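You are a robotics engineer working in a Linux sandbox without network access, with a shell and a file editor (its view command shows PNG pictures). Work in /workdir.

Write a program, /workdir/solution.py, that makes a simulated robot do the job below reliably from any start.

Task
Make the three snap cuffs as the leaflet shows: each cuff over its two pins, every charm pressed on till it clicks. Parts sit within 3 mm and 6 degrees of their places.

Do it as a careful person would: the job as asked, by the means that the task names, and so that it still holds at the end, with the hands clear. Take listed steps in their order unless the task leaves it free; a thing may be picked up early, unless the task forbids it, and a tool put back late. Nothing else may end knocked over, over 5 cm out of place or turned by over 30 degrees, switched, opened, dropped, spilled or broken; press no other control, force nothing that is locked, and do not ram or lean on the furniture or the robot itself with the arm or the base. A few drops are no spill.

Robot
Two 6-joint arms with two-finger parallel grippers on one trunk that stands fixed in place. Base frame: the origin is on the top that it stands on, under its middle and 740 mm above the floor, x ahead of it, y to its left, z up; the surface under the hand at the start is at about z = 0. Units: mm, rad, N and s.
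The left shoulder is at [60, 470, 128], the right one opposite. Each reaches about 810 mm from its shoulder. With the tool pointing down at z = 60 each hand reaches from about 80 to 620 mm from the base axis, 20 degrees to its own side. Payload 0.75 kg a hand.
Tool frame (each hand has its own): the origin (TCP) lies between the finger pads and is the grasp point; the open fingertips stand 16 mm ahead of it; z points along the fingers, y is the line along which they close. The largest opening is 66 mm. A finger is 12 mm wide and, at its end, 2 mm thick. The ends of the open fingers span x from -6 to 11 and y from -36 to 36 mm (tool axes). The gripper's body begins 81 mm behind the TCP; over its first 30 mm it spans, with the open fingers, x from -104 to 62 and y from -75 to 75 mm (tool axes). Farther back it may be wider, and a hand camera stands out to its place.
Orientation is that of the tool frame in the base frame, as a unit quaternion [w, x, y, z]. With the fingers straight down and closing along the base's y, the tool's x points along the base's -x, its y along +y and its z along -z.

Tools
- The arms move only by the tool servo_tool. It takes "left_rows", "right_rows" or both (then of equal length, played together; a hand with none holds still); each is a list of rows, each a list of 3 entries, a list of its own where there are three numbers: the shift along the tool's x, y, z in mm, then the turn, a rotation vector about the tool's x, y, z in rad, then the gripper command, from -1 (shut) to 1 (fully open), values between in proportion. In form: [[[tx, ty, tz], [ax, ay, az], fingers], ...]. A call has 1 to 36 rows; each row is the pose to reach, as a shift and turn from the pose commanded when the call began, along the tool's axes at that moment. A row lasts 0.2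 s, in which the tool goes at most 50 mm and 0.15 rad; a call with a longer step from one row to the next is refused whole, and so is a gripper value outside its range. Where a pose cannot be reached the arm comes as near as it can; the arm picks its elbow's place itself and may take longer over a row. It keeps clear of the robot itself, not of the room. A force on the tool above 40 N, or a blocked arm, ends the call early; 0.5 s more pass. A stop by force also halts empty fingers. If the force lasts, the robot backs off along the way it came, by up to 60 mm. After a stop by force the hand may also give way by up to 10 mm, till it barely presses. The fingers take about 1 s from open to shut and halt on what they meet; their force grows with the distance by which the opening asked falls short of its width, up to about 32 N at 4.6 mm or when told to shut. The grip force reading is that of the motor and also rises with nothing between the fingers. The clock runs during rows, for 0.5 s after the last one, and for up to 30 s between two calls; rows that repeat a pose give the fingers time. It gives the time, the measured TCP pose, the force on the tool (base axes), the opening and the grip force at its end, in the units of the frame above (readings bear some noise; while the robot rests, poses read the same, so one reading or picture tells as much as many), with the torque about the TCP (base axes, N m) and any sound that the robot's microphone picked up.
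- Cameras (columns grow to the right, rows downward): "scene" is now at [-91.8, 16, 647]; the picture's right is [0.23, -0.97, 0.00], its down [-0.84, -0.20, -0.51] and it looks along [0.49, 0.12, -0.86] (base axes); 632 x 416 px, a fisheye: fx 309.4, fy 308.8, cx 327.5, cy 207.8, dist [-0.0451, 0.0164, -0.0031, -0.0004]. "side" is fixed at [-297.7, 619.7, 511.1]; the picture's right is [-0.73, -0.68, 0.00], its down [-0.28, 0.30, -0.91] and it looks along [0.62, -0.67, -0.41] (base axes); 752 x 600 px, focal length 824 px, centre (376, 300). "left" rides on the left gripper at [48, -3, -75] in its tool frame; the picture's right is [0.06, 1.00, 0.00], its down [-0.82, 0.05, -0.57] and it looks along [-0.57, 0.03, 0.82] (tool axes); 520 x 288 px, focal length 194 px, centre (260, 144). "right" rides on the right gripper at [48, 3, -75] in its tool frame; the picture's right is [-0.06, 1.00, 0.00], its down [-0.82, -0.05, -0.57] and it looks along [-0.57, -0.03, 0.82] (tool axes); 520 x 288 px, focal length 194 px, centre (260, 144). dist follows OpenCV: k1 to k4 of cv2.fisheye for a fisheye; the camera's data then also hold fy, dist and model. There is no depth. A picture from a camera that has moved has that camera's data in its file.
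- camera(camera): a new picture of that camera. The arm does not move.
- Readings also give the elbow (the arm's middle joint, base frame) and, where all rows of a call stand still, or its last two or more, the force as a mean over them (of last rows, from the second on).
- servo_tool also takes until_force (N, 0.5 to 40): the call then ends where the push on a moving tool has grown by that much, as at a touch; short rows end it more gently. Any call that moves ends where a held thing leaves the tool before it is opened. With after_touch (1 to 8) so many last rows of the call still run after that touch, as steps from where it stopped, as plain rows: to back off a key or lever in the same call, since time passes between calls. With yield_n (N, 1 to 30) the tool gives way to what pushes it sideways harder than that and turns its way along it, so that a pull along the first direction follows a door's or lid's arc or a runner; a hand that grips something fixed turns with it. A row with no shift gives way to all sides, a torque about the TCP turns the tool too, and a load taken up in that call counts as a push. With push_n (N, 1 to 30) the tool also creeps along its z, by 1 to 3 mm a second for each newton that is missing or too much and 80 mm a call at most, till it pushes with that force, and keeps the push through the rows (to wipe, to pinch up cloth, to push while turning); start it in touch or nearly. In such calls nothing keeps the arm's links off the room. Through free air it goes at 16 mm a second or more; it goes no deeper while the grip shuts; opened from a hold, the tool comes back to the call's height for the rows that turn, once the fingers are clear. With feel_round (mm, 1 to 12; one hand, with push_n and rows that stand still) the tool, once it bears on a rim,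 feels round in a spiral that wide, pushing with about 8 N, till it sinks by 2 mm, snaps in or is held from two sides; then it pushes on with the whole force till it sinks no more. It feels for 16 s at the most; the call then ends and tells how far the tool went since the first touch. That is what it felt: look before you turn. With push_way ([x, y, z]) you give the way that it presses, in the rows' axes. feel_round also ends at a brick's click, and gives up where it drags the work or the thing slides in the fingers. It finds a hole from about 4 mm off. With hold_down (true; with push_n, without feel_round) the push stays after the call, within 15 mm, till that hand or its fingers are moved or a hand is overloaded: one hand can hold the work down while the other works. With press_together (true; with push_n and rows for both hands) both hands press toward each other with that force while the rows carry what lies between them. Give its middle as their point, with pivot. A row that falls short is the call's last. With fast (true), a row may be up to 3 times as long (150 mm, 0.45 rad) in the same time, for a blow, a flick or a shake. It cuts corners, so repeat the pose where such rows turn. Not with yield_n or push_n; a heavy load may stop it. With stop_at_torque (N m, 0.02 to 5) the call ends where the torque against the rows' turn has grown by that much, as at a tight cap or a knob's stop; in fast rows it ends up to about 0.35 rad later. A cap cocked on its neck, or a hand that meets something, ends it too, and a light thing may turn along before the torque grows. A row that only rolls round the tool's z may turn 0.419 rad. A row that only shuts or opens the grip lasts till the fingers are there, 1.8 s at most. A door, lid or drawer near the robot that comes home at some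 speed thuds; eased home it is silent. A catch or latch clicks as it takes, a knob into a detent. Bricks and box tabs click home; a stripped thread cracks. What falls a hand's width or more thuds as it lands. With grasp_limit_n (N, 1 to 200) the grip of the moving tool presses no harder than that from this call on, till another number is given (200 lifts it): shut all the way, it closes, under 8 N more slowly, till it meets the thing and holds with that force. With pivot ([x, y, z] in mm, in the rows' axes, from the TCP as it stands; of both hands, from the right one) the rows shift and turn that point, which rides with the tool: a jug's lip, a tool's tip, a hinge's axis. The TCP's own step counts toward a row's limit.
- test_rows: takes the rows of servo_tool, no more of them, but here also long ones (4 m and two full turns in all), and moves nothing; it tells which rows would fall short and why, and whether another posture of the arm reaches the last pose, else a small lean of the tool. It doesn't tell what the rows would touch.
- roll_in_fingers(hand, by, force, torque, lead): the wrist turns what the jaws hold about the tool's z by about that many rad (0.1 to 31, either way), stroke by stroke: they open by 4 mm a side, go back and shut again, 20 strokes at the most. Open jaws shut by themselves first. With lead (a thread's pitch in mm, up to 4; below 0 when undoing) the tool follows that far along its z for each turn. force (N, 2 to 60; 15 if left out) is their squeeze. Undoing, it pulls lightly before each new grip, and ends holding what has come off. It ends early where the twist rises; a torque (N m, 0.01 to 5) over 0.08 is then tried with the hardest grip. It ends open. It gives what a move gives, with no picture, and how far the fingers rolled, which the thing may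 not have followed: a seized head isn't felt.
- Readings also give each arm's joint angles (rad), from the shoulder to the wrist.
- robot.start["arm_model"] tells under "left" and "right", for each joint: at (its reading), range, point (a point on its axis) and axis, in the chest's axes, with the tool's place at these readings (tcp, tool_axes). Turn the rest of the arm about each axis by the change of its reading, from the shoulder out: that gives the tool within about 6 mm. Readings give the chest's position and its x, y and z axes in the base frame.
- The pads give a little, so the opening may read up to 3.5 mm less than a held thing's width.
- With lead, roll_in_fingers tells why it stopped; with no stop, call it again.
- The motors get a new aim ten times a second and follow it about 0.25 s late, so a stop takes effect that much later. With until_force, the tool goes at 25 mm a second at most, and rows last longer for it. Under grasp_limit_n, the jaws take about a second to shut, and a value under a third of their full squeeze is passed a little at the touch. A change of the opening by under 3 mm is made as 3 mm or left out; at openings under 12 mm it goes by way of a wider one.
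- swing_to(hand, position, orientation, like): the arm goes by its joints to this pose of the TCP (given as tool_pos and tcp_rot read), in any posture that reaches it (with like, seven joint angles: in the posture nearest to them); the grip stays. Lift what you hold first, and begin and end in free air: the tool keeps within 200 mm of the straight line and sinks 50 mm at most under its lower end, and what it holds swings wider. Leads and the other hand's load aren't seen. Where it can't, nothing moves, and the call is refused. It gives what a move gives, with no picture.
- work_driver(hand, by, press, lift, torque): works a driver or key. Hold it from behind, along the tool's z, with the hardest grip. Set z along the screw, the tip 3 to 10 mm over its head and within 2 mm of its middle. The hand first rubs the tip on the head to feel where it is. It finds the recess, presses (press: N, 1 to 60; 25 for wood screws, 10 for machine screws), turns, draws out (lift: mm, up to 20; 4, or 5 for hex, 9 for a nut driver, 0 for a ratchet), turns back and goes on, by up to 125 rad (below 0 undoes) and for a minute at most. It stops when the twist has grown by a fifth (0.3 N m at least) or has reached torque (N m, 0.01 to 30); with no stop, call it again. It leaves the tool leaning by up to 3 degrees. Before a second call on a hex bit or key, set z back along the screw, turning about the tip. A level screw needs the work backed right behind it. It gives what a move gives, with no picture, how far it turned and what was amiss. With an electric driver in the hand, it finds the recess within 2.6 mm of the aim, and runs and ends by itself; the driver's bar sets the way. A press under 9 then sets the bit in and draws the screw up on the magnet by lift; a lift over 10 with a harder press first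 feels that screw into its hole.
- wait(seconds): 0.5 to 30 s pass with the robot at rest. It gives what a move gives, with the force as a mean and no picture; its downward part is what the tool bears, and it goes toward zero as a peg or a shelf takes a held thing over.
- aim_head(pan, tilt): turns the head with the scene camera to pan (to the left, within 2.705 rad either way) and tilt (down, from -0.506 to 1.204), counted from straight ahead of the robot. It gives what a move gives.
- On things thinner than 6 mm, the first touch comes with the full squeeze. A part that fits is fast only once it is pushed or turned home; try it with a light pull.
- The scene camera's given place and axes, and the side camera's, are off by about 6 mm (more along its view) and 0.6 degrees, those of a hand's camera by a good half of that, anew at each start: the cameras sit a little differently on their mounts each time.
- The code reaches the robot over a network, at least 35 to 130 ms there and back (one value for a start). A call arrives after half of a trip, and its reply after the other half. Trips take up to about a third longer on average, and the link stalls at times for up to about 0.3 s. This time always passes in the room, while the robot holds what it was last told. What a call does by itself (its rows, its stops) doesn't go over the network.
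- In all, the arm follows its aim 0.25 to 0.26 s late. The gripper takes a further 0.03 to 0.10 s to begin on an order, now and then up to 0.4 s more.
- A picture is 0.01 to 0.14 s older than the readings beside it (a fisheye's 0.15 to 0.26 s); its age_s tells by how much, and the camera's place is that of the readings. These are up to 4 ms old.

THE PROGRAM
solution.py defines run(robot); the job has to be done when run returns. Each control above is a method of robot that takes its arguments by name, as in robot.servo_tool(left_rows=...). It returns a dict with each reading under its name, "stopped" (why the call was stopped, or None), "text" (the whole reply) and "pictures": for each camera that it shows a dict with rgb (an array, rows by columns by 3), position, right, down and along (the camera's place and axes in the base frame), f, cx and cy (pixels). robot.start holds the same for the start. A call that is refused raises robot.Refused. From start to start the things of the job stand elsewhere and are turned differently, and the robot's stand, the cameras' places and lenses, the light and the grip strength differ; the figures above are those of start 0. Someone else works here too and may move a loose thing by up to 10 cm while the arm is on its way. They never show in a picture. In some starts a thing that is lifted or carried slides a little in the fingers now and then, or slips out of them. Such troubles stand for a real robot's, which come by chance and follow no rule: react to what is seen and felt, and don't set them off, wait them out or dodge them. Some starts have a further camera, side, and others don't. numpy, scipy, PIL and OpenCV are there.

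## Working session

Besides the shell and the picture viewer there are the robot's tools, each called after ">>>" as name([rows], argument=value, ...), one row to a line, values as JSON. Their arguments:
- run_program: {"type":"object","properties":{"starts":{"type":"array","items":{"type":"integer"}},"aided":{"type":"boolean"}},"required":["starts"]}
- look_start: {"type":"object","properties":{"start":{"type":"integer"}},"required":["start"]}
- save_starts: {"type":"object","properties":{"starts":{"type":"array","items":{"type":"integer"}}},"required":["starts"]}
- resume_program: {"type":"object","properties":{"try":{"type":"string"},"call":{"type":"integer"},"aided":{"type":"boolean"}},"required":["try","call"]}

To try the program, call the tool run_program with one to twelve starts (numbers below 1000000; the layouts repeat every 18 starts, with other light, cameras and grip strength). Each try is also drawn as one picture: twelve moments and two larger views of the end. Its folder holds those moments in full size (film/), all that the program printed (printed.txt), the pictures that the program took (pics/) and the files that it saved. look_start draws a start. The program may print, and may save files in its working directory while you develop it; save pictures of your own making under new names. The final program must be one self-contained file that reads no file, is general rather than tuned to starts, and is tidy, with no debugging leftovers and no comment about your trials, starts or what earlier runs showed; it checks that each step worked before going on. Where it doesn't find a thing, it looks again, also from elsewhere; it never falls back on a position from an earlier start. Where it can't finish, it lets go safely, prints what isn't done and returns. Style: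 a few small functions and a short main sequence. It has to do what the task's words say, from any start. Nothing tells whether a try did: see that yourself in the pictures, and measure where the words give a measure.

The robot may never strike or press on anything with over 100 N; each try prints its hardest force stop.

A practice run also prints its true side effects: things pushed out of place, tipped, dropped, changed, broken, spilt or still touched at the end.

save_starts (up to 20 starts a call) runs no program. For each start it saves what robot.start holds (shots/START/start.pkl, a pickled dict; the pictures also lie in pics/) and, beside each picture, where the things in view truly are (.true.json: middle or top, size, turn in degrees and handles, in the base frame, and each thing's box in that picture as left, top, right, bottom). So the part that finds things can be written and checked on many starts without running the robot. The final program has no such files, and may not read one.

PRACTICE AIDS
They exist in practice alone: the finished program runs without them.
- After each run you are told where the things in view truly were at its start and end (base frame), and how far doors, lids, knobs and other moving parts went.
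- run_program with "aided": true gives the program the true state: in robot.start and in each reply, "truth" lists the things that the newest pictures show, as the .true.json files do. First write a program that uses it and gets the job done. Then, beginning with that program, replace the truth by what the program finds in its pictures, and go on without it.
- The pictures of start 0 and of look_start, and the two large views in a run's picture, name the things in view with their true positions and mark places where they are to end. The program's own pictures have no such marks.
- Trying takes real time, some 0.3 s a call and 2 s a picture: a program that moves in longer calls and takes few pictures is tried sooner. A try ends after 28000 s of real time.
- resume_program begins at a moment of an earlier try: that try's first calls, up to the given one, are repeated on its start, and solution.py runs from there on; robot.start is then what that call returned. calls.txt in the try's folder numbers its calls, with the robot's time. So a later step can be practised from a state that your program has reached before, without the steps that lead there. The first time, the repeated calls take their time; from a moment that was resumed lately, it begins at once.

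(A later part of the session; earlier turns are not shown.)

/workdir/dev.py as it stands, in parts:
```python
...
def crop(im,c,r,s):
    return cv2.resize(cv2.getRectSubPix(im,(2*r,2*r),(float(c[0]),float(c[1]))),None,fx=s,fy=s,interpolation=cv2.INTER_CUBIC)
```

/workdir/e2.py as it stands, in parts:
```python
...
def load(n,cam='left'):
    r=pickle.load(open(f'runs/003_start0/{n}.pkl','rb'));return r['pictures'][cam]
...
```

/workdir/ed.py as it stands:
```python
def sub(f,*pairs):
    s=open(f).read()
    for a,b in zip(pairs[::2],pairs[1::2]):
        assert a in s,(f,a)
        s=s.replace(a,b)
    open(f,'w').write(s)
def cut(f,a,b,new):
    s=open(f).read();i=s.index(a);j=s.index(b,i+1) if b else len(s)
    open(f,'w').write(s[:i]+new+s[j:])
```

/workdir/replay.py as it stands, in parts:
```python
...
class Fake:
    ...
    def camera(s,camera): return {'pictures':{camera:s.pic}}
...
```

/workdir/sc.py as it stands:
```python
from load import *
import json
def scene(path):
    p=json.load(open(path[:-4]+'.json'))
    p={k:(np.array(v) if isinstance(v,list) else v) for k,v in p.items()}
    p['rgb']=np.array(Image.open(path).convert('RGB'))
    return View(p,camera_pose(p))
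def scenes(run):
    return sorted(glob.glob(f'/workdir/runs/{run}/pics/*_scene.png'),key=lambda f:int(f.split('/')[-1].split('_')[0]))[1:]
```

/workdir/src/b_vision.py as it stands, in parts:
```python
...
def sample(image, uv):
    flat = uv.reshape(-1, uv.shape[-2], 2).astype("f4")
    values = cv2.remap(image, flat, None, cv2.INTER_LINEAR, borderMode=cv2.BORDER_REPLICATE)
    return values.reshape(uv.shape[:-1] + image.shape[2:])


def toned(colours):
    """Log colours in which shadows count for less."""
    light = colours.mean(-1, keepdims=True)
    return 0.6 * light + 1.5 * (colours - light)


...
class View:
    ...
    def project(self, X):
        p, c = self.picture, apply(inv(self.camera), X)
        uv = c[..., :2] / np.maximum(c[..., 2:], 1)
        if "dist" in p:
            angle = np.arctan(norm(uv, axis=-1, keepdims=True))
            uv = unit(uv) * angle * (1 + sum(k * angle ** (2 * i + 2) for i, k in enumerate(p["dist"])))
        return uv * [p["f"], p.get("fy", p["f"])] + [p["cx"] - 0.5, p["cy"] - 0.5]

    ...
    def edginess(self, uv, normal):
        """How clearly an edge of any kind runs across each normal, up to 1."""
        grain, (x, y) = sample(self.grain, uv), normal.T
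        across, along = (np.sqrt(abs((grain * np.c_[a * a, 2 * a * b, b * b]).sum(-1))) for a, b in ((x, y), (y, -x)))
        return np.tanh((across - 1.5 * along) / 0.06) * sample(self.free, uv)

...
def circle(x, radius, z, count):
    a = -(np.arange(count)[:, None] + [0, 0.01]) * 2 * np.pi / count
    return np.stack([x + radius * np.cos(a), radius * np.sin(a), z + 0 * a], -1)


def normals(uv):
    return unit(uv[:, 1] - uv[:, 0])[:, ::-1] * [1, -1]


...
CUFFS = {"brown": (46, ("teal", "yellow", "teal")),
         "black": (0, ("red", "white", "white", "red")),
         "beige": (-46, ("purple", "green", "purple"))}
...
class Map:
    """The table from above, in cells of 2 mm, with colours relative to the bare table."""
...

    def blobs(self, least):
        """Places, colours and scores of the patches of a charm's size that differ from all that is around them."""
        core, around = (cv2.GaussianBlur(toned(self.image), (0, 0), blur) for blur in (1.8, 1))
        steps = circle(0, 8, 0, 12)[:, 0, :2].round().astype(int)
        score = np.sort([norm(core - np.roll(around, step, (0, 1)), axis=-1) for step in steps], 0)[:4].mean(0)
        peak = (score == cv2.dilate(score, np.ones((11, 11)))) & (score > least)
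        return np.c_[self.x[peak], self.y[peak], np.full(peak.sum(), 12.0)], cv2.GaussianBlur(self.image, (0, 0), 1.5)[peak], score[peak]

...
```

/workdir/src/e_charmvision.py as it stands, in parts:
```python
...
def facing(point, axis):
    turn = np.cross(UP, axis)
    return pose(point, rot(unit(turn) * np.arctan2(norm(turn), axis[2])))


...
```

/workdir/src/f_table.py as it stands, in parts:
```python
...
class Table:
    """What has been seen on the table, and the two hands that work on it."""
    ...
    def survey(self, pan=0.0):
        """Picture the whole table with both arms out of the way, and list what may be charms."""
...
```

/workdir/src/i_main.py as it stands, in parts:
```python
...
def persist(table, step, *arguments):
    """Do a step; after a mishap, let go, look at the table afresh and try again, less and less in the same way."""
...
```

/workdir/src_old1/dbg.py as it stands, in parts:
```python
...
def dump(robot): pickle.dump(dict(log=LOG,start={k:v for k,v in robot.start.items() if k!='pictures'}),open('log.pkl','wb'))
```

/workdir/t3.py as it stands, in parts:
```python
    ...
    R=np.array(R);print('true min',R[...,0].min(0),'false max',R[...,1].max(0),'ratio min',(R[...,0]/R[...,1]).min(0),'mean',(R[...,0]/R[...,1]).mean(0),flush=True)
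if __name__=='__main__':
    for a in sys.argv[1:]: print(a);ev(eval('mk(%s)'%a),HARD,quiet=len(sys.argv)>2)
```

View /workdir/v/a.png

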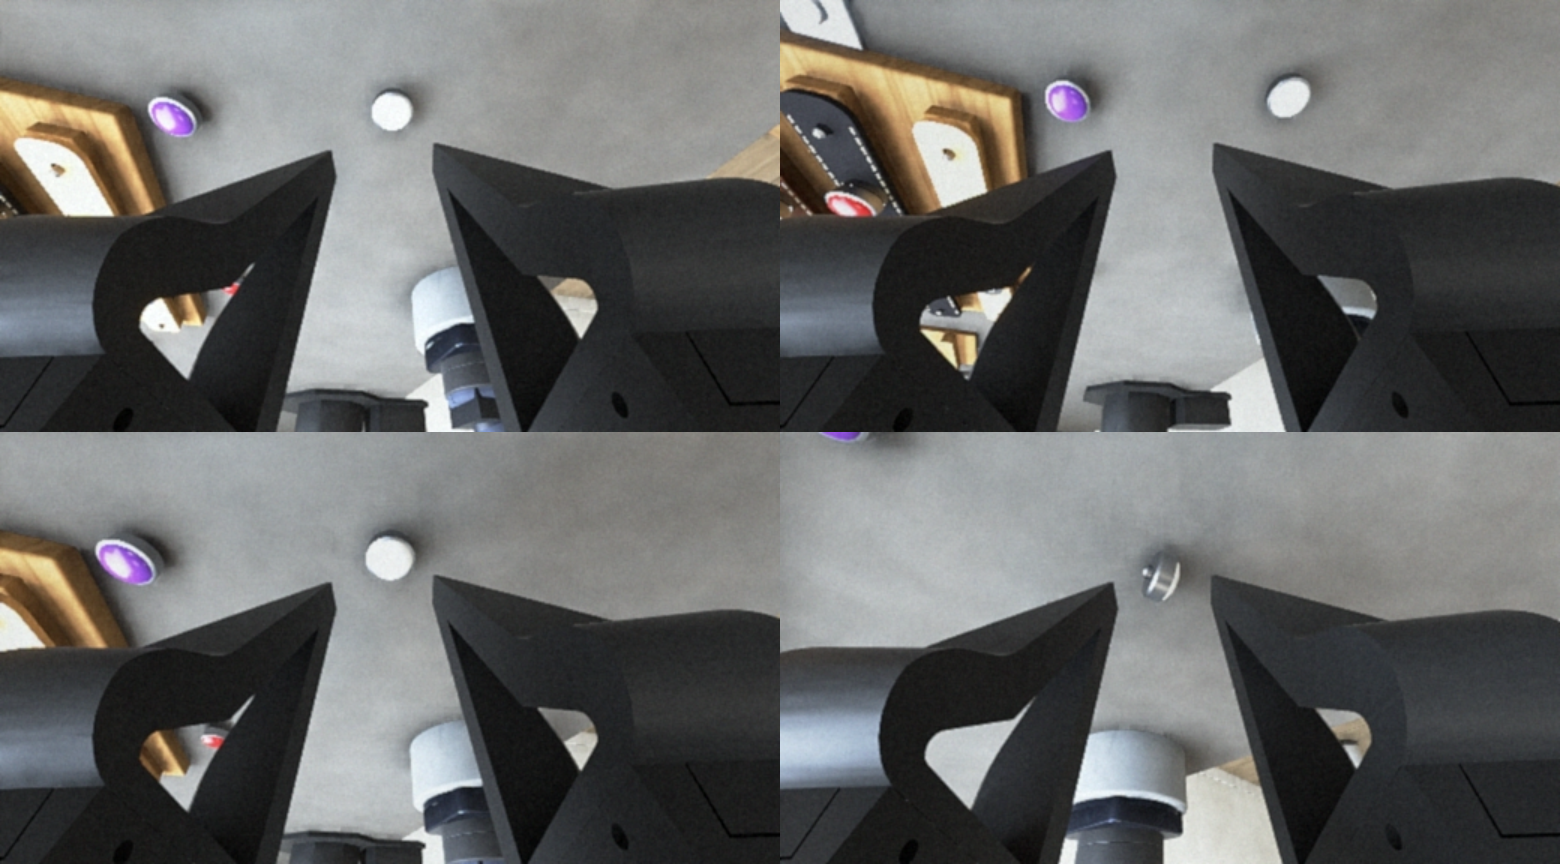

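```bash
cd /workdir; ls -la edge*.pkl e[5-9].py; grep -l "edge2\?.pkl" *.py; cat > t.py <<'E'
from sc import *
P=np.array([117,-154,9.5])
def scores(view,point,reach,step=1.0,shapes=standing):
    steps = np.arange(-reach, reach + 0.1, step)
    grid = np.stack(np.meshgrid(steps, steps, [0]), -1)[:, :, 0] + point
    axes, outlines = zip(*shapes(view.camera[:3, 3] - point))
    sc = [view.edginess(view.project(grid[..., None, :] + o[:, 0]), normals(view.project(o + point))).mean(-1) for o in outlines]
    score = cv2.GaussianBlur(np.max(sc, 0), (0, 0), 0.6 / step);k=np.unravel_index(score.argmax(),score.shape)
    return score[k],facing(grid[k],axes[np.argmax(sc,0)[k]])
def busy(view,T):
    around = view.project(circle(0, 21, 0, 40)[:, 0] + T[:3, 3])
    return np.percentile(sample(view.grain, around)[:, ::2].sum(1) * sample(view.free, around), 90)**.5
if __name__=='__main__':
  for n in (440,474,477,620,722,954,1018,1154,1240,1322,1411,1455,1487,1578,1698,1777,1941,2048,2067,2107,2143,2204,2248):
    v=scene(f'runs/042_start309/pics/{n}_right.png')
    dark=cv2.morphologyEx((v.picture['rgb'].max(-1)<70).astype('u1'),cv2.MORPH_OPEN,np.ones((9,9)));v.free*=1-cv2.dilate(dark,np.ones((9,9)))
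    s,T=scores(v,P,25);print(n,'%.2f'%s,T[:3,3],'az %.0f'%np.degrees(np.arctan2(T[1,2],T[0,2])),'busy %.3f'%busy(v,T),'lying %.2f'%scores(v,P,25,1,lying)[0])
E
python3 t.py
```

```text
-rw-r--r-- 1 agent agent     4274 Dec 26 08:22 e5.py
-rw-r--r-- 1 agent agent     1026 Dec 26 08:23 e6.py
-rw-r--r-- 1 agent agent     1439 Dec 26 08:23 e7.py
-rw-r--r-- 1 agent agent     1489 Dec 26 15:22 e8.py
-rw-r--r-- 1 agent agent     2719 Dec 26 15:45 e9.py
-rw-r--r-- 1 agent agent   208242 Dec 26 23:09 edge.pkl
-rw-r--r-- 1 agent agent 47046795 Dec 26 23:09 edge2.pkl
440 0.40 [ 122.  -148.     9.5] az 21 busy 0.037 lying 0.31
474 0.32 [ 122.  -152.     9.5] az 30 busy 0.037 lying 0.27
477 0.19 [ 113.  -153.     9.5] az 17 busy 0.037 lying 0.27
620 0.24 [ 111.  -150.     9.5] az -161 busy 0.033 lying 0.39
722 0.24 [ 109.  -157.     9.5] az -63 busy 0.270 lying 0.37
954 0.18 [ 101.  -152.     9.5] az -173 busy 0.070 lying 0.46
1018 0.37 [ 110.  -161.     9.5] az -53 busy 0.214 lying 0.49
1154 0.29 [ 106.  -154.     9.5] az -154 busy 0.077 lying 0.36
1240 0.22 [ 124.  -151.     9.5] az -51 busy 0.046 lying 0.22
1322 0.23 [ 110.  -155.     9.5] az -22 busy 0.157 lying 0.21
1411 0.31 [ 124.  -148.     9.5] az 12 busy 0.041 lying 0.62
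1455 0.29 [ 116.  -153.     9.5] az -165 busy 0.044 lying 0.47
1487 0.20 [ 111.  -164.     9.5] az -50 busy 0.182 lying 0.36
1578 0.29 [ 111.  -152.     9.5] az -166 busy 0.035 lying 0.43
1698 0.21 [ 113.  -150.     9.5] az 17 busy 0.037 lying 0.38
1777 0.28 [ 112.  -158.     9.5] az -62 busy 0.184 lying 0.36
1941 0.31 [ 117.  -155.     9.5] az -170 busy 0.041 lying 0.22
2048 0.24 [ 113.  -148.     9.5] az -156 busy 0.040 lying 0.37
2067 0.27 [ 108.  -153.     9.5] az 28 busy 0.038 lying 0.43
2107 0.18 [ 111.  -153.     9.5] az -163 busy 0.128 lying 0.27
2143 0.36 [ 113.  -148.     9.5] az 6 busy 0.049 lying 0.50
2204 0.27 [ 113.  -151.     9.5] az 18 busy 0.036 lying 0.39
2248 0.35 [ 119.  -152.     9.5] az -162 busy 0.053 lying 0.39
```

```bash
cd /workdir; cat > t.py <<'E'
from sc import *
import sys,os
cv2.setNumThreads(1)
def lone(m):
    tones = cv2.GaussianBlur(toned(m.image), (0, 0), 1.5)
    edges = norm(np.concatenate(np.gradient(tones, axis=(0, 1)), -1), axis=-1)
    r=np.hypot(*np.mgrid[-20:21,-20:21])
    return cv2.dilate(edges,((r>13)&(r<=20)).astype('u1'))
fs=[f for r in sorted(os.listdir('runs')) if int(r[:3])>=36 for f in scenes(r)]
print(len(fs));out=[]
for f in fs[int(sys.argv[1])::2]:
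    v=scene(f);m=Map(v,10);L=lone(m)
    for p,t,s in zip(*m.blobs(0.08)):
        if -20<p[0]<560 and -530<p[1]<200 and norm(p[:2])>65 and norm(p[:2]-[60,-470])>100:
            l=L[int((p[0]+60)/2),int((p[1]+560)/2)]
            if l<0.06: out.append((f,p,s,l,crop(v.picture['rgb'][...,::-1].copy(),v.project(p[None])[0],20,2)))
pickle.dump(out,open(f'/tmp/l{sys.argv[1]}.pkl','wb'))
E
(python3 t.py 0 &); python3 t.py 1; sleep 3; cat > t4.py <<'E'
from sc import *
O=pickle.load(open('/tmp/l0.pkl','rb'))+pickle.load(open('/tmp/l1.pkl','rb'))
A=np.array([(o[2],o[3]) for o in O])
print(np.histogram2d(A[:,0],A[:,1],[[.08,.11,.14,.18,.22,.28,.37,.5,3],[0,.015,.02,.025,.03,.04,.05,.06]])[0])
ims=[]
for o in sorted(O,key=lambda o:-o[2]):
    if .12<o[2]<.37 and o[3]<.03:
        im=o[4].copy();cv2.putText(im,'%.2f %.0f'%(o[2],1000*o[3]),(1,10),0,.35,(0,255,255),1);cv2.putText(im,o[0].split('start')[1].split('/')[0],(1,76),0,.35,(0,255,255),1);ims.append(im)
print(len(ims));grid(ims[:160],16)
E
python3 t4.py
```

```text
186
186
[[ 0.  0.  0.  1.  5. 30. 60.]
 [ 0.  0.  0.  0.  0.  0.  3.]
 [ 0.  0.  0.  0.  0.  1. 16.]
 [ 0.  0.  0.  0.  0.  0. 19.]
 [ 0.  1.  1.  4.  1.  0.  4.]
 [ 1.  1.  6.  4.  1.  0.  6.]
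 [15. 57. 47.  9. 20.  9. 17.]
 [21. 90. 99. 60. 66. 54. 32.]]
18
```

View /workdir/v/a.png

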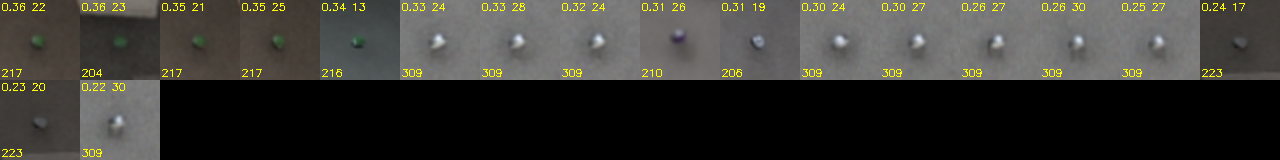

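```bash
cd /workdir; python3 - <<'E'
from ed import *
cut('src/b_vision.py','    def blobs(self, least):',None,'''    def edges(self):
        tones = cv2.GaussianBlur(toned(self.image), (0, 0), 1.5)
        return norm(np.concatenate(np.gradient(tones, axis=(0, 1)), -1), axis=-1)

    def blobs(self, least):
        """Places, colours and scores of the patches of a charm's size that differ from all around them; lone ones count double."""
        core, around = (cv2.GaussianBlur(toned(self.image), (0, 0), blur) for blur in (1.8, 1))
        steps = circle(0, 8, 0, 12)[:, 0, :2].round().astype(int)
        score = np.sort([norm(core - np.roll(around, step, (0, 1)), axis=-1) for step in steps], 0)[:4].mean(0)
        peak = score == cv2.dilate(score, np.ones((11, 11)))
        ring = abs(np.hypot(*np.mgrid[-20:21, -20:21]) - 16.6) < 3.5
        score *= 1 + (cv2.dilate(self.edges(), ring.astype("u1")) < 0.04)
        peak &= score > least
        return np.c_[self.x[peak], self.y[peak], np.full(peak.sum(), 12.0)], cv2.GaussianBlur(self.image, (0, 0), 1.5)[peak], score[peak]

    def clutter(self):
        """How far the surroundings of each cell are from bare table."""
        tones = cv2.GaussianBlur(toned(self.image), (0, 0), 1.5)
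        return cv2.dilate(self.edges() + 0.05 * norm(tones, axis=-1), cv2.getStructuringElement(cv2.MORPH_ELLIPSE, (35, 35)))
''')
E
cat > t.py <<'E'
from sc import *
P=np.array([117,-154,10.])
for f in scenes('042_start309')[3:]:
    v=scene(f);p,t,s=Map(v,10).blobs(0.28);i=norm(p-P,axis=1).argmin();print(f[-15:],p[i],t[i],s[i],len(p))
print(Map(v,0).clutter().shape)
E
python3 t.py; ./mk; tail -20 solution.py
```

```text
s/446_scene.png [ 118. -158.   12.] [0.27 0.3  0.35] 0.5214131 77
s/560_scene.png [ 118. -158.   12.] [0.26 0.3  0.35] 0.49282944 75
s/845_scene.png [ 118. -158.   12.] [0.26 0.3  0.35] 0.5153999 73
s/906_scene.png [ 118. -158.   12.] [0.26 0.3  0.35] 0.50841105 75
/1177_scene.png [ 118. -158.   12.] [0.23 0.26 0.31] 0.44771445 74
/1237_scene.png [ 116. -158.   12.] [0.34 0.38 0.41] 0.6525527 74
/1567_scene.png [ 116. -156.   12.] [0.3  0.34 0.4 ] 0.6096883 74
/1637_scene.png [ 116. -158.   12.] [0.33 0.36 0.4 ] 0.6018448 76
/1938_scene.png [ 116. -158.   12.] [0.33 0.37 0.41] 0.6512752 76
/2000_scene.png [ 116. -158.   12.] [0.32 0.36 0.4 ] 0.63114005 77
(350, 480)
    Hand.grip=traced(Hand.grip,'grip',False,lambda r,h,w:(w,r))
    Hand.park=traced(Hand.park,'park',False)
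    _move=Hand.move
    def move_(s,*g,**k):
        r=_move(s,*g,**k)
        if k.get('touching') or norm(r[:3])>4: log('move',g[-1],'miss',r*DEG,'F',s.read('force'))
        return r
    Hand.move=move_
    _ti=Table.__init__
    def ti(s,r): _ti(s,r);D.table=s
    Table.__init__=ti
_run=run
def run(robot):
    wrap();t0=time.process_time()
    try: (globals().get('trial') or _run)(Proxy(robot))
    except Exception: log(traceback.format_exc());print(traceback.format_exc()[-600:])
    finally:
        open('trace.txt','w').write('\n'.join(D.lines)+'\n');t=D.table
        pickle.dump(dict(looks=D.looks,sends=D.sends,jig=t.jig,leaflet=t.leaflet,start={k:v for k,v in robot.start.items() if k!='pictures'},hands={h.side:(h.errors,h.mount) for h in t.hands}),open('log.pkl','wb'))
        print('calls',D.calls,'tests',D.tests,'clock',D.clock,'cpu %.0f'%(time.process_time()-t0),'snaps',sum('heard' in l and 'snap' in l for l in D.lines))
```

>>> run_program(starts=[309], aided=true)

```text
start 309: the program ran to its end; ended at 921 s after 636 calls; force stops 0; side effects: none; picture: runs/043_start309/film.png
truly, at the start (base frame, mm): brown leather cuff middle [393.0, 197.0, 20.0], turned -9.0 degrees; black leather cuff middle [406.0, 280.0, 20.0], turned -9.0 degrees; beige leather cuff middle [399.0, 239.0, 20.0], turned -9.0 degrees; teal snap charm middle [462.0, -96.0, 7.0], turned -110.0 degrees; yellow snap charm middle [409.0, -184.0, 7.0], turned -25.0 degrees; teal snap charm middle [404.0, -363.0, 8.0], turned 107.0 degrees; red snap charm middle [201.0, 24.0, 7.0], turned -82.0 degrees; white snap charm middle [186.0, -216.0, 7.0], turned 124.0 degrees; white snap charm middle [292.0, -321.0, 15.0], turned -128.0 degrees; red snap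 charm middle [68.0, -162.0, 7.0], turned -33.0 degrees; purple snap charm middle [213.0, -129.0, 7.0], turned 84.0 degrees; green snap charm middle [387.0, -288.0, 15.0], turned -128.0 degrees; purple snap charm middle [467.0, -221.0, 7.0], turned -122.0 degrees; cuff rest middle [399.0, 239.0, 8.0], turned -99.0 degrees; charm board middle [327.0, -291.0, 7.0], turned -99.0 degrees; orange letter bead middle [329.0, 388.0, 15.0], turned -90.0 degrees
truly, at the end (base frame, mm): brown leather cuff middle [351.0, -10.0, 24.0], turned -90.0 degrees; black leather cuff middle [306.0, -10.0, 24.0], turned -90.0 degrees; beige leather cuff middle [258.0, -11.0, 24.0], turned 90.0 degrees; teal snap charm middle [350.0, -44.0, 31.0], turned -98.0 degrees; yellow snap charm middle [351.0, -10.0, 31.0], turned -8.0 degrees; teal snap charm middle [351.0, 24.0, 31.0], turned 167.0 degrees; red snap charm middle [306.0, 41.0, 31.0], turned -73.0 degrees; white snap charm middle [306.0, -27.0, 31.0], turned 137.0 degrees; white snap charm middle [306.0, 7.0, 31.0], turned -42.0 degrees; red snap charm middle [306.0, -61.0, 31.0], turned -107.0 degrees; purple snap charm middle [258.0, -45.0, 31.0], turned 111.0 degrees; green snap charm middle [258.0, -11.0, 31.0], turned -159.0 degrees; purple snap charm middle [258.0, 23.0, 31.0], turned -93.0 degrees; red letter bead middle [291.0, 502.0, 15.0], turned -90.0 degrees; blue letter bead middle [291.0, 426.0, 15.0], turned -90.0 degrees; purple letter bead middle [253.0, 464.0, 15.0], turned -90.0 degrees
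All three cuffs are made.
calls 636 tests 95 clock 921.0 cpu 25 snaps 10
```

```bash
cd /workdir; grep -n aim_head runs/042_start309/calls.txt | head -6; cat src/x11.py; cat > src/x12.py <<'E'

def trial(robot):
    table=Table(robot)
    persist(table,prepare)
    table.laid=list(CUFFS);table.survey()
    print(persist(table,set_charm,'black',2))
    persist(table,let_go)
E
./mk src/x12.py
```

```text
5:5 9.8 s aim_head
139:139 227.5 s aim_head
366:366 541.7 s aim_head
399:399 590.5 s aim_head
509:509 730.3 s aim_head
786:786 1158.0 s aim_head


def trial(robot):
    table = Table(robot);rng=np.random.default_rng(int(abs(robot.start['right_tool_pos'][1])*10))
    persist(table, prepare)
    for colour in sorted(CUFFS, key=lambda colour: norm(gap(table.jig, table.cuffs[colour])[:2])):
        persist(table, place_cuff, colour)
    for colour, (_, names) in CUFFS.items():
        for index, name in enumerate(names):
            try:
                table.socket = apply(seat(table.jig, colour), [sockets(colour)[index], 0, 14.5])
                hand, held = pick(table, fetch(table, name))
                start = hand.pose()[:3, 3];way = table.socket - start;way[2] = 0
                place = table.socket - unit(way) * min(rng.uniform(5, 170), norm(way));place[2] = rng.uniform(48, 60)
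                table.approach(place, LEANS, lambda R: [pose(place, R)], hands=[hand])
                hand.grip(32);robot.wait(seconds=1.5);hand.look();log('DROP', name, place, near(place));print('drop', name, place.round(), near(place),end=' ')
            except Trouble as e:
                print('no drop', e)
            t0=D.clock
            for attempt, pan in enumerate((0, 0.25, -0.25)):
                table.variety = 0.5 * attempt
                try:
                    let_go(table);table.blanks.clear();table.survey(pan);set_charm(table, colour, index);print('ok %d %.0f'%(attempt,D.clock-t0));break
                except Trouble as e:
                    print('[%s]'%e,end=' ')
                    if 'was found' in str(e): print();break
            else: print()
            table.variety=0
    persist(table, let_go)
```

>>> resume_program(try="042_start309", call=511, aided=true)

```text
start 309: the program crashed; ended at 731 s after 0 calls; force stops 0; side effects: none; picture: runs/044_start309/film.png
truly, at the start (base frame, mm): brown leather cuff middle [393.0, 197.0, 20.0], turned -9.0 degrees; black leather cuff middle [406.0, 280.0, 20.0], turned -9.0 degrees; beige leather cuff middle [399.0, 239.0, 20.0], turned -9.0 degrees; teal snap charm middle [462.0, -96.0, 7.0], turned -110.0 degrees; yellow snap charm middle [409.0, -184.0, 7.0], turned -25.0 degrees; teal snap charm middle [404.0, -363.0, 8.0], turned 107.0 degrees; red snap charm middle [201.0, 24.0, 7.0], turned -82.0 degrees; white snap charm middle [186.0, -216.0, 7.0], turned 124.0 degrees; white snap charm middle [292.0, -321.0, 15.0], turned -128.0 degrees; red snap charm middle [68.0, -162.0, 7.0], turned -33.0 degrees; purple snap charm middle [213.0, -129.0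, 7.0], turned 84.0 degrees; green snap charm middle [387.0, -288.0, 15.0], turned -128.0 degrees; purple snap charm middle [467.0, -221.0, 7.0], turned -122.0 degrees; cuff rest middle [399.0, 239.0, 8.0], turned -99.0 degrees; charm board middle [327.0, -291.0, 7.0], turned -99.0 degrees; orange letter bead middle [329.0, 388.0, 15.0], turned -90.0 degrees
truly, at the end (base frame, mm): brown leather cuff middle [351.0, -11.0, 24.0], turned -90.0 degrees; black leather cuff middle [305.0, -10.0, 24.0], turned -90.0 degrees; beige leather cuff middle [260.0, -10.0, 24.0], turned -90.0 degrees; teal snap charm middle [351.0, -45.0, 31.0], turned -98.0 degrees; yellow snap charm middle [351.0, -11.0, 31.0], turned -7.0 degrees; teal snap charm middle [351.0, 23.0, 31.0], turned 166.0 degrees; red snap charm middle [201.0, 24.0, 7.0], turned -82.0 degrees; white snap charm middle [117.0, -154.0, 10.0], turned 110.0 degrees; white snap charm middle [305.0, -27.0, 31.0], turned -13.0 degrees; red snap charm middle [305.0, -61.0, 31.0], turned -107.0 degrees; purple snap charm middle [213.0, -129.0, 7.0], turned 84.0 degrees; green snap charm middle [386.0, -288.0, 15.0], turned -128.0 degrees; purple snap charm middle [467.0, -221.0, 7.0], turned -122.0 degrees; red letter bead middle [291.0, 502.0, 15.0], turned -90.0 degrees; blue letter bead middle [291.0, 426.0, 15.0], turned -90.0 degrees; purple letter bead middle [253.0, 464.0, 15.0], turned -90.0 degrees
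bot))
         ~~~~~~~~~~~~~~~~~~~~~~~~~~~~~~~~^^^^^^^^^^^^^^
  File "solution.py", line 1422, in trial
    table=Table(robot)
  File "solution.py", line 1409, in ti
    def ti(s,r): _ti(s,r);D.table=s
                 ~~~^^^^^
  File "solution.py", line 763, in __init__
    self.hands = [Hand(robot, side, self) for side in ("right", "left")]
                  ~~~~^^^^^^^^^^^^^^^^^^^
  File "solution.py", line 380, in __init__
    self.mount = inv(self.aim) @ camera_pose(robot.start["pictures"][side])
                                             ~~~~~~~~~~~~~~~~~~~~~~~^^^^^^
KeyError: 'right'

Traceback (most recent call last):
  File "solution.py", line 1418, in run
    pickle.dump(dict(looks=D.looks,sends=D.sends,jig=t.jig,leaflet=t.leaflet,start={k:v for k,v in robot.start.items() if k!='pictures'},hands={h.side:(h.errors,h.mount) for h in t.hands}),open('log.pkl','wb'))
                                                     ^^^^^
AttributeError: 'NoneType' object has no attribute 'jig'
```

```bash
cd /workdir; sed -n 21,130p src/c_arm.py; cat > src/x12.py <<'E'

def trial(robot):
    robot.start=dict(robot.start)
    robot.start['pictures']={s:robot.camera(camera=s)['pictures'][s] for s in ('left','right')}
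    print(list(robot.start))
    table=Table(robot)
    persist(table,prepare)
    table.laid=list(CUFFS);table.survey()
    print(persist(table,set_charm,'black',2))
    persist(table,let_go)
E
./mk src/x12.py
```

```text
class Chain:
    """Kinematics of one arm, from its joint angles to the point between its fingertips."""

    # Errors: six joint offsets, the hand's turn on the wrist, two sags, the arm's place on the map.
    SIGMA = np.array([0.025, 0.015, 0.015, 0.06, 0.03, 0.06, 0.005, 0.005, 0.005, 0.01, 0.01, 12, 12, 0.015])
    SOFTNESS = np.array([3.5, 3.5, 3.5, 12, 12, 12]) * 1e-6  # rad per N mm

    def __init__(self, start, side):
        model, chest = start["arm_model"][side], np.array(start["chest position"])
        self.zero = np.array(model["at"])[JOINTS]
        self.low, self.high = (np.array(model["range"])[JOINTS] + [0.08, -0.08]).T
        self.high[0] = 1.335  # turned farther inward, the arm meets the robot's body
        self.low[4] = 0.4  # a straighter wrist spins its roll joints
        self.points, self.axes = np.array(model["point"])[JOINTS] + chest, unit(np.array(model["axis"])[JOINTS])
        self.tip = pose(model["tcp"] + chest, rot(rotvec(np.array(model["tool_axes"]).T))) @ TIP

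    def forward(self, q, errors=None):
        T, axes, points = np.eye(4), [], []
        if errors is not None:
            q = q + errors[:6] + np.r_[0, errors[9:11] * self.forward(q)[1][2, 1:3] / 500, 0, 0, 0]
            T = pose([errors[11], errors[12] - 300 * errors[13], 0], rot(errors[13] * UP))
        for axis, point, R in zip(self.axes, self.points, rot(self.axes * (q - self.zero)[:, None])):
            axes.append(T[:3, :3] @ axis)
            points.append(apply(T, point))
            T = T @ pose(point - R @ point, R)
        T = T @ self.tip if errors is None else T @ self.tip @ pose(R=rot(errors[6:9]))
        return T, np.vstack([np.cross(axes, T[:3, 3] - points).T, np.transpose(axes)])

    def wrist(self, T):
        return T[:3, 3] - 216 * T[:3, 2] - self.points[0]

    def solve(self, goal, errors=None):
        """Joint angles for a pose, or None if it is out of reach."""
        weight, wrist = np.array([1, 1, 1, 200, 200, 200]), self.wrist(goal)
        waist, way = np.arctan2(wrist[1], wrist[0]), np.sign(self.axes[0, 2])
        q = np.array([way * waist, 0.2, 1.4, 0, 1.4, way * wrapped(waist - np.arctan2(-goal[0, 1], goal[1, 1]))])
        for _ in range(30):
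            T, J = self.forward(q, errors)
            miss, J = gap(T, goal) * weight, J * weight[:, None]
            if norm(miss) < 0.03:
                return wrapped(q)
            step = np.linalg.solve(J.T @ J + 4 * np.eye(6), J.T @ miss)
            q = q + step * min(1, 0.4 / abs(step).max())
        return None


class Hand:
    """One arm. Poses are those of the point between its fingertips, on the map of the table."""

    def __init__(self, robot, side, table):
        self.robot, self.side, self.table, self.chain = robot, side, table, Chain(robot.start, side)
        self.sign = 1 if side == "left" else -1
        self.hub = np.array([280, 220 * self.sign])
        self.reply, self.width, self.clicked, self.parked = robot.start, 66.0, False, False
        self.errors, self.sightings = np.zeros(len(Chain.SIGMA)), []
        self.aim, self.doubt = self.read_pose(), 9.0
        self.mount = inv(self.aim) @ camera_pose(robot.start["pictures"][side])

    def read(self, name):
        return np.array(self.reply[f"{self.side}_{name}"])

    def joints(self):
        return self.read("joint angles")[JOINTS]

    def read_pose(self):
        w, x, y, z = self.read("tcp_rot")
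        return pose(self.read("tool_pos"), Rotation.from_quat([x, y, z, w]).as_matrix()) @ TIP

    def remainder(self):
        return inv(self.chain.forward(self.joints())[0]) @ self.read_pose()

    def pose(self):
        return self.chain.forward(self.joints(), self.errors)[0] @ self.remainder()

    def bearing(self, point):
        """The yaw, in degrees, at which the hand points away from its shoulder."""
        x, y, _ = point - self.chain.points[0]
        return np.degrees(np.arctan2(y, x))

    def look(self):
        view = View(self.listen(self.robot.camera(camera=self.side))["pictures"][self.side], self.pose() @ self.mount)
        for side in (1, -1):
            view.hide(apply(self.pose(), (FINGER_SHADOW + [0, self.read("width") / 2, 0]) * [1, side, 1]))
        view.free[250:] = 0
        return view

    def friction(self, q):
        """How far the aim must lie from each joint to hold it, and how much farther to move it."""
        reach = norm(self.chain.wrist(self.chain.forward(q)[0])[:2])
        return np.array([0, 0.0146 - 5.6e-5 * reach, 0, 0, 0, 0]), np.array([2.5, 7 + 0.029 * reach, 6, 2.5, 3.5, 3.5]) * 1e-3

    def rows(self, aims):
        steps = [TIP @ inv(self.aim) @ aim @ inv(TIP) for aim in aims]
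        return [[T[:3, 3].tolist(), rotvec(T).tolist(), self.width / 33 - 1] for T in steps]

    def listen(self, reply):
        self.clicked |= any(line.startswith("heard") and "snap" in line for line in reply.get("text", "").splitlines())
        return reply

    def send(self, aims):
        """Play the aims; tells whether all were played."""
        self.parked = False
        for i in range(0, len(aims), 36):
            self.reply = self.listen(self.robot.servo_tool(**{self.side + "_rows": self.rows(aims[i:i + 36])}))
            self.aim = aims[i:i + 36][-1]
            if self.reply["stopped"] or "out of reach" in self.reply["text"]:
                self.aim, self.doubt = self.chain.forward(self.joints() + self.friction(self.joints())[0])[0], 10.0
                return False
        return True
```

>>> resume_program(try="042_start309", call=511, aided=true)

```text
start 309: the program ran to its end; ended at 1125 s after 243 calls; force stops 0; side effects: none; picture: runs/045_start309/film.png
truly, at the start (base frame, mm): brown leather cuff middle [393.0, 197.0, 20.0], turned -9.0 degrees; black leather cuff middle [406.0, 280.0, 20.0], turned -9.0 degrees; beige leather cuff middle [399.0, 239.0, 20.0], turned -9.0 degrees; teal snap charm middle [462.0, -96.0, 7.0], turned -110.0 degrees; yellow snap charm middle [409.0, -184.0, 7.0], turned -25.0 degrees; teal snap charm middle [404.0, -363.0, 8.0], turned 107.0 degrees; red snap charm middle [201.0, 24.0, 7.0], turned -82.0 degrees; white snap charm middle [186.0, -216.0, 7.0], turned 124.0 degrees; white snap charm middle [292.0, -321.0, 15.0], turned -128.0 degrees; red snap charm middle [68.0, -162.0, 7.0], turned -33.0 degrees; purple snap charm middle [213.0, -129.0, 7.0], turned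 84.0 degrees; green snap charm middle [387.0, -288.0, 15.0], turned -128.0 degrees; purple snap charm middle [467.0, -221.0, 7.0], turned -122.0 degrees; cuff rest middle [399.0, 239.0, 8.0], turned -99.0 degrees; charm board middle [327.0, -291.0, 7.0], turned -99.0 degrees; orange letter bead middle [329.0, 388.0, 15.0], turned -90.0 degrees
truly, at the end (base frame, mm): brown leather cuff middle [351.0, -11.0, 24.0], turned -90.0 degrees; black leather cuff middle [305.0, -11.0, 24.0], turned -90.0 degrees; beige leather cuff middle [260.0, -10.0, 24.0], turned -90.0 degrees; teal snap charm middle [351.0, -45.0, 31.0], turned -98.0 degrees; yellow snap charm middle [351.0, -11.0, 31.0], turned -7.0 degrees; teal snap charm middle [351.0, 23.0, 31.0], turned 166.0 degrees; red snap charm middle [201.0, 24.0, 7.0], turned -82.0 degrees; white snap charm middle [305.0, 6.0, 31.0], turned 65.0 degrees; white snap charm middle [305.0, -28.0, 31.0], turned -13.0 degrees; red snap charm middle [305.0, -62.0, 31.0], turned -107.0 degrees; purple snap charm middle [213.0, -129.0, 7.0], turned 84.0 degrees; green snap charm middle [386.0, -288.0, 15.0], turned -128.0 degrees; purple snap charm middle [467.0, -221.0, 7.0], turned -122.0 degrees; red letter bead middle [291.0, 502.0, 15.0], turned -90.0 degrees; blue letter bead middle [291.0, 426.0, 15.0], turned -90.0 degrees; purple letter bead middle [253.0, 464.0, 15.0], turned -90.0 degrees
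['stopped', 'text', 'clock', 'left_tool_pos', 'left_tcp_rot', 'left_force', 'left_ft_torque', 'left_width', 'left_grip_force', 'left_joint angles', 'left_elbow', 'right_tool_pos', 'right_tcp_rot', 'right_force', 'right_ft_torque', 'right_width', 'right_grip_force', 'right_joint angles', 'right_elbow', 'chest position', 'chest axes', 'head pan, tilt', 'taken', 'truth', 'pictures', 'arm_model']
Trouble: the right hand could not be calibrated on the jig
Trouble: the right hand could not be calibrated on the jig
Trouble: the right hand could not be calibrated on the jig
Trouble: the left hand could not be calibrated on the jig
Trouble: the left hand could not be calibrated on the jig
True
calls 243 tests 55 clock 1124.8 cpu 55 snaps 1
```

```bash
cd /workdir; grep -n -E "inspect|topple|spot_standing|turn_over|fetch|insert|heard" runs/045_start309/trace.txt | cut -c1-170 | head -30; cat src/d_calibrate.py | sed -n 36,70p
```

```text
52: 168  1016   fetch  white
53: 168  1016     inspect  [ 118. -158.   12.]
59: 171  1022     inspect -> Charm(on edge T(112.0 -160.0 9.5 y-51.8 t83) n1) TRUE white [117.0, -154.0, 10.0] t90
60: 171  1022     topple  Charm(on edge T(112.0 -160.0 9.5 y-51.8 t83) n1)
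68: 180  1040     topple -> [ 129.4 -153.8    9.5]
69: 180  1040     inspect  [ 129.4 -153.8    9.5] 30
75: 189  1049     inspect -> Charm(white T(125.5 -155.3 6.5 y0.0 t0) n3) TRUE white [128.0, -150.0, 4.0] t0
76: 189  1049   fetch -> Charm(white T(125.5 -155.3 6.5 y0.0 t0) n3)
89: 197  1063   insert  R T(-0.5 0.0 -4.7 y-57.7 t12) black 2
97: 215  1090   insert -> False
98: 215  1090   inspect  [300.    5.   34.5]
104: 224  1097   inspect -> Charm(white T(301.7 5.0 35.9 y0.0 t0) n3) TRUE white [305.0, 7.0, 32.0] t0
112: 238  1114       >> heard: snap
def learn(hand, jig, seen, information):
    """Refit the arm's errors, so that all sightings of the jig so far put it in its place."""
    noise = np.diag([0.4, 0.4, 0.4, 0.002, 0.002, 0.002]) ** 2
    weight = np.linalg.cholesky(inv(inv(information + 1e-4 * np.eye(6)) + noise)).T
    hand.sightings.append((hand.joints(), hand.remainder() @ inv(hand.pose()) @ seen, weight))

    def misses(x):
        return np.concatenate([x] + [w @ gap(np.eye(4), inv(jig) @ hand.chain.forward(q, x * Chain.SIGMA)[0] @ T) for q, T, w in hand.sightings])

    hand.errors = least_squares(misses, hand.errors / Chain.SIGMA, loss="soft_l1", f_scale=2, max_nfev=6).x * Chain.SIGMA


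def calibrate(hand, jig):
    """Look at the jig from several sides to learn how far the arm truly is from its readings."""
    postures = ((-5, 110, 140, -90, 10), (30, 50, 110, -50, 10), (-10, 110, 75, -90, 0), (-45, 0, 120, 0, 30),
                (-35, -30, 75, 25, 10), (0, 20, 75, -60, -15), (20, 30, 110, -150, 20))
    mounted = False
    for x, y, z, yaw, lean in postures:
        goal = jig @ pose([x, y * hand.sign, z], downward(yaw * hand.sign, lean))
        if not hand.fits(goal) or not hand.travel(goal, height=0):
            continue
        mounted = mounted or calibrate_camera(hand)
        if mounted:
            if hand.width < 66:
                hand.grip(66)
            seen, information, share = locate(hand.look(), jig_model(), jig, [15, 15, 15, 0.08, 0.08, 0.08], 12 if len(hand.sightings) > 1 else 30)
            if share > 0.6:
                learn(hand, jig, seen, information)
    if len(hand.sightings) < 3:
        raise Trouble(f"the {hand.side} hand could not be calibrated on the jig")
```

```bash
cd /workdir; cat src/[a-i]_*.py > solution.py; python3 -m py_compile solution.py; grep -n -i -E "truth|pickle|open\(|trial|debug|start [0-9]" solution.py; wc -l solution.py; cp solution.py good_046.py
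```

```text
1322 solution.py
```

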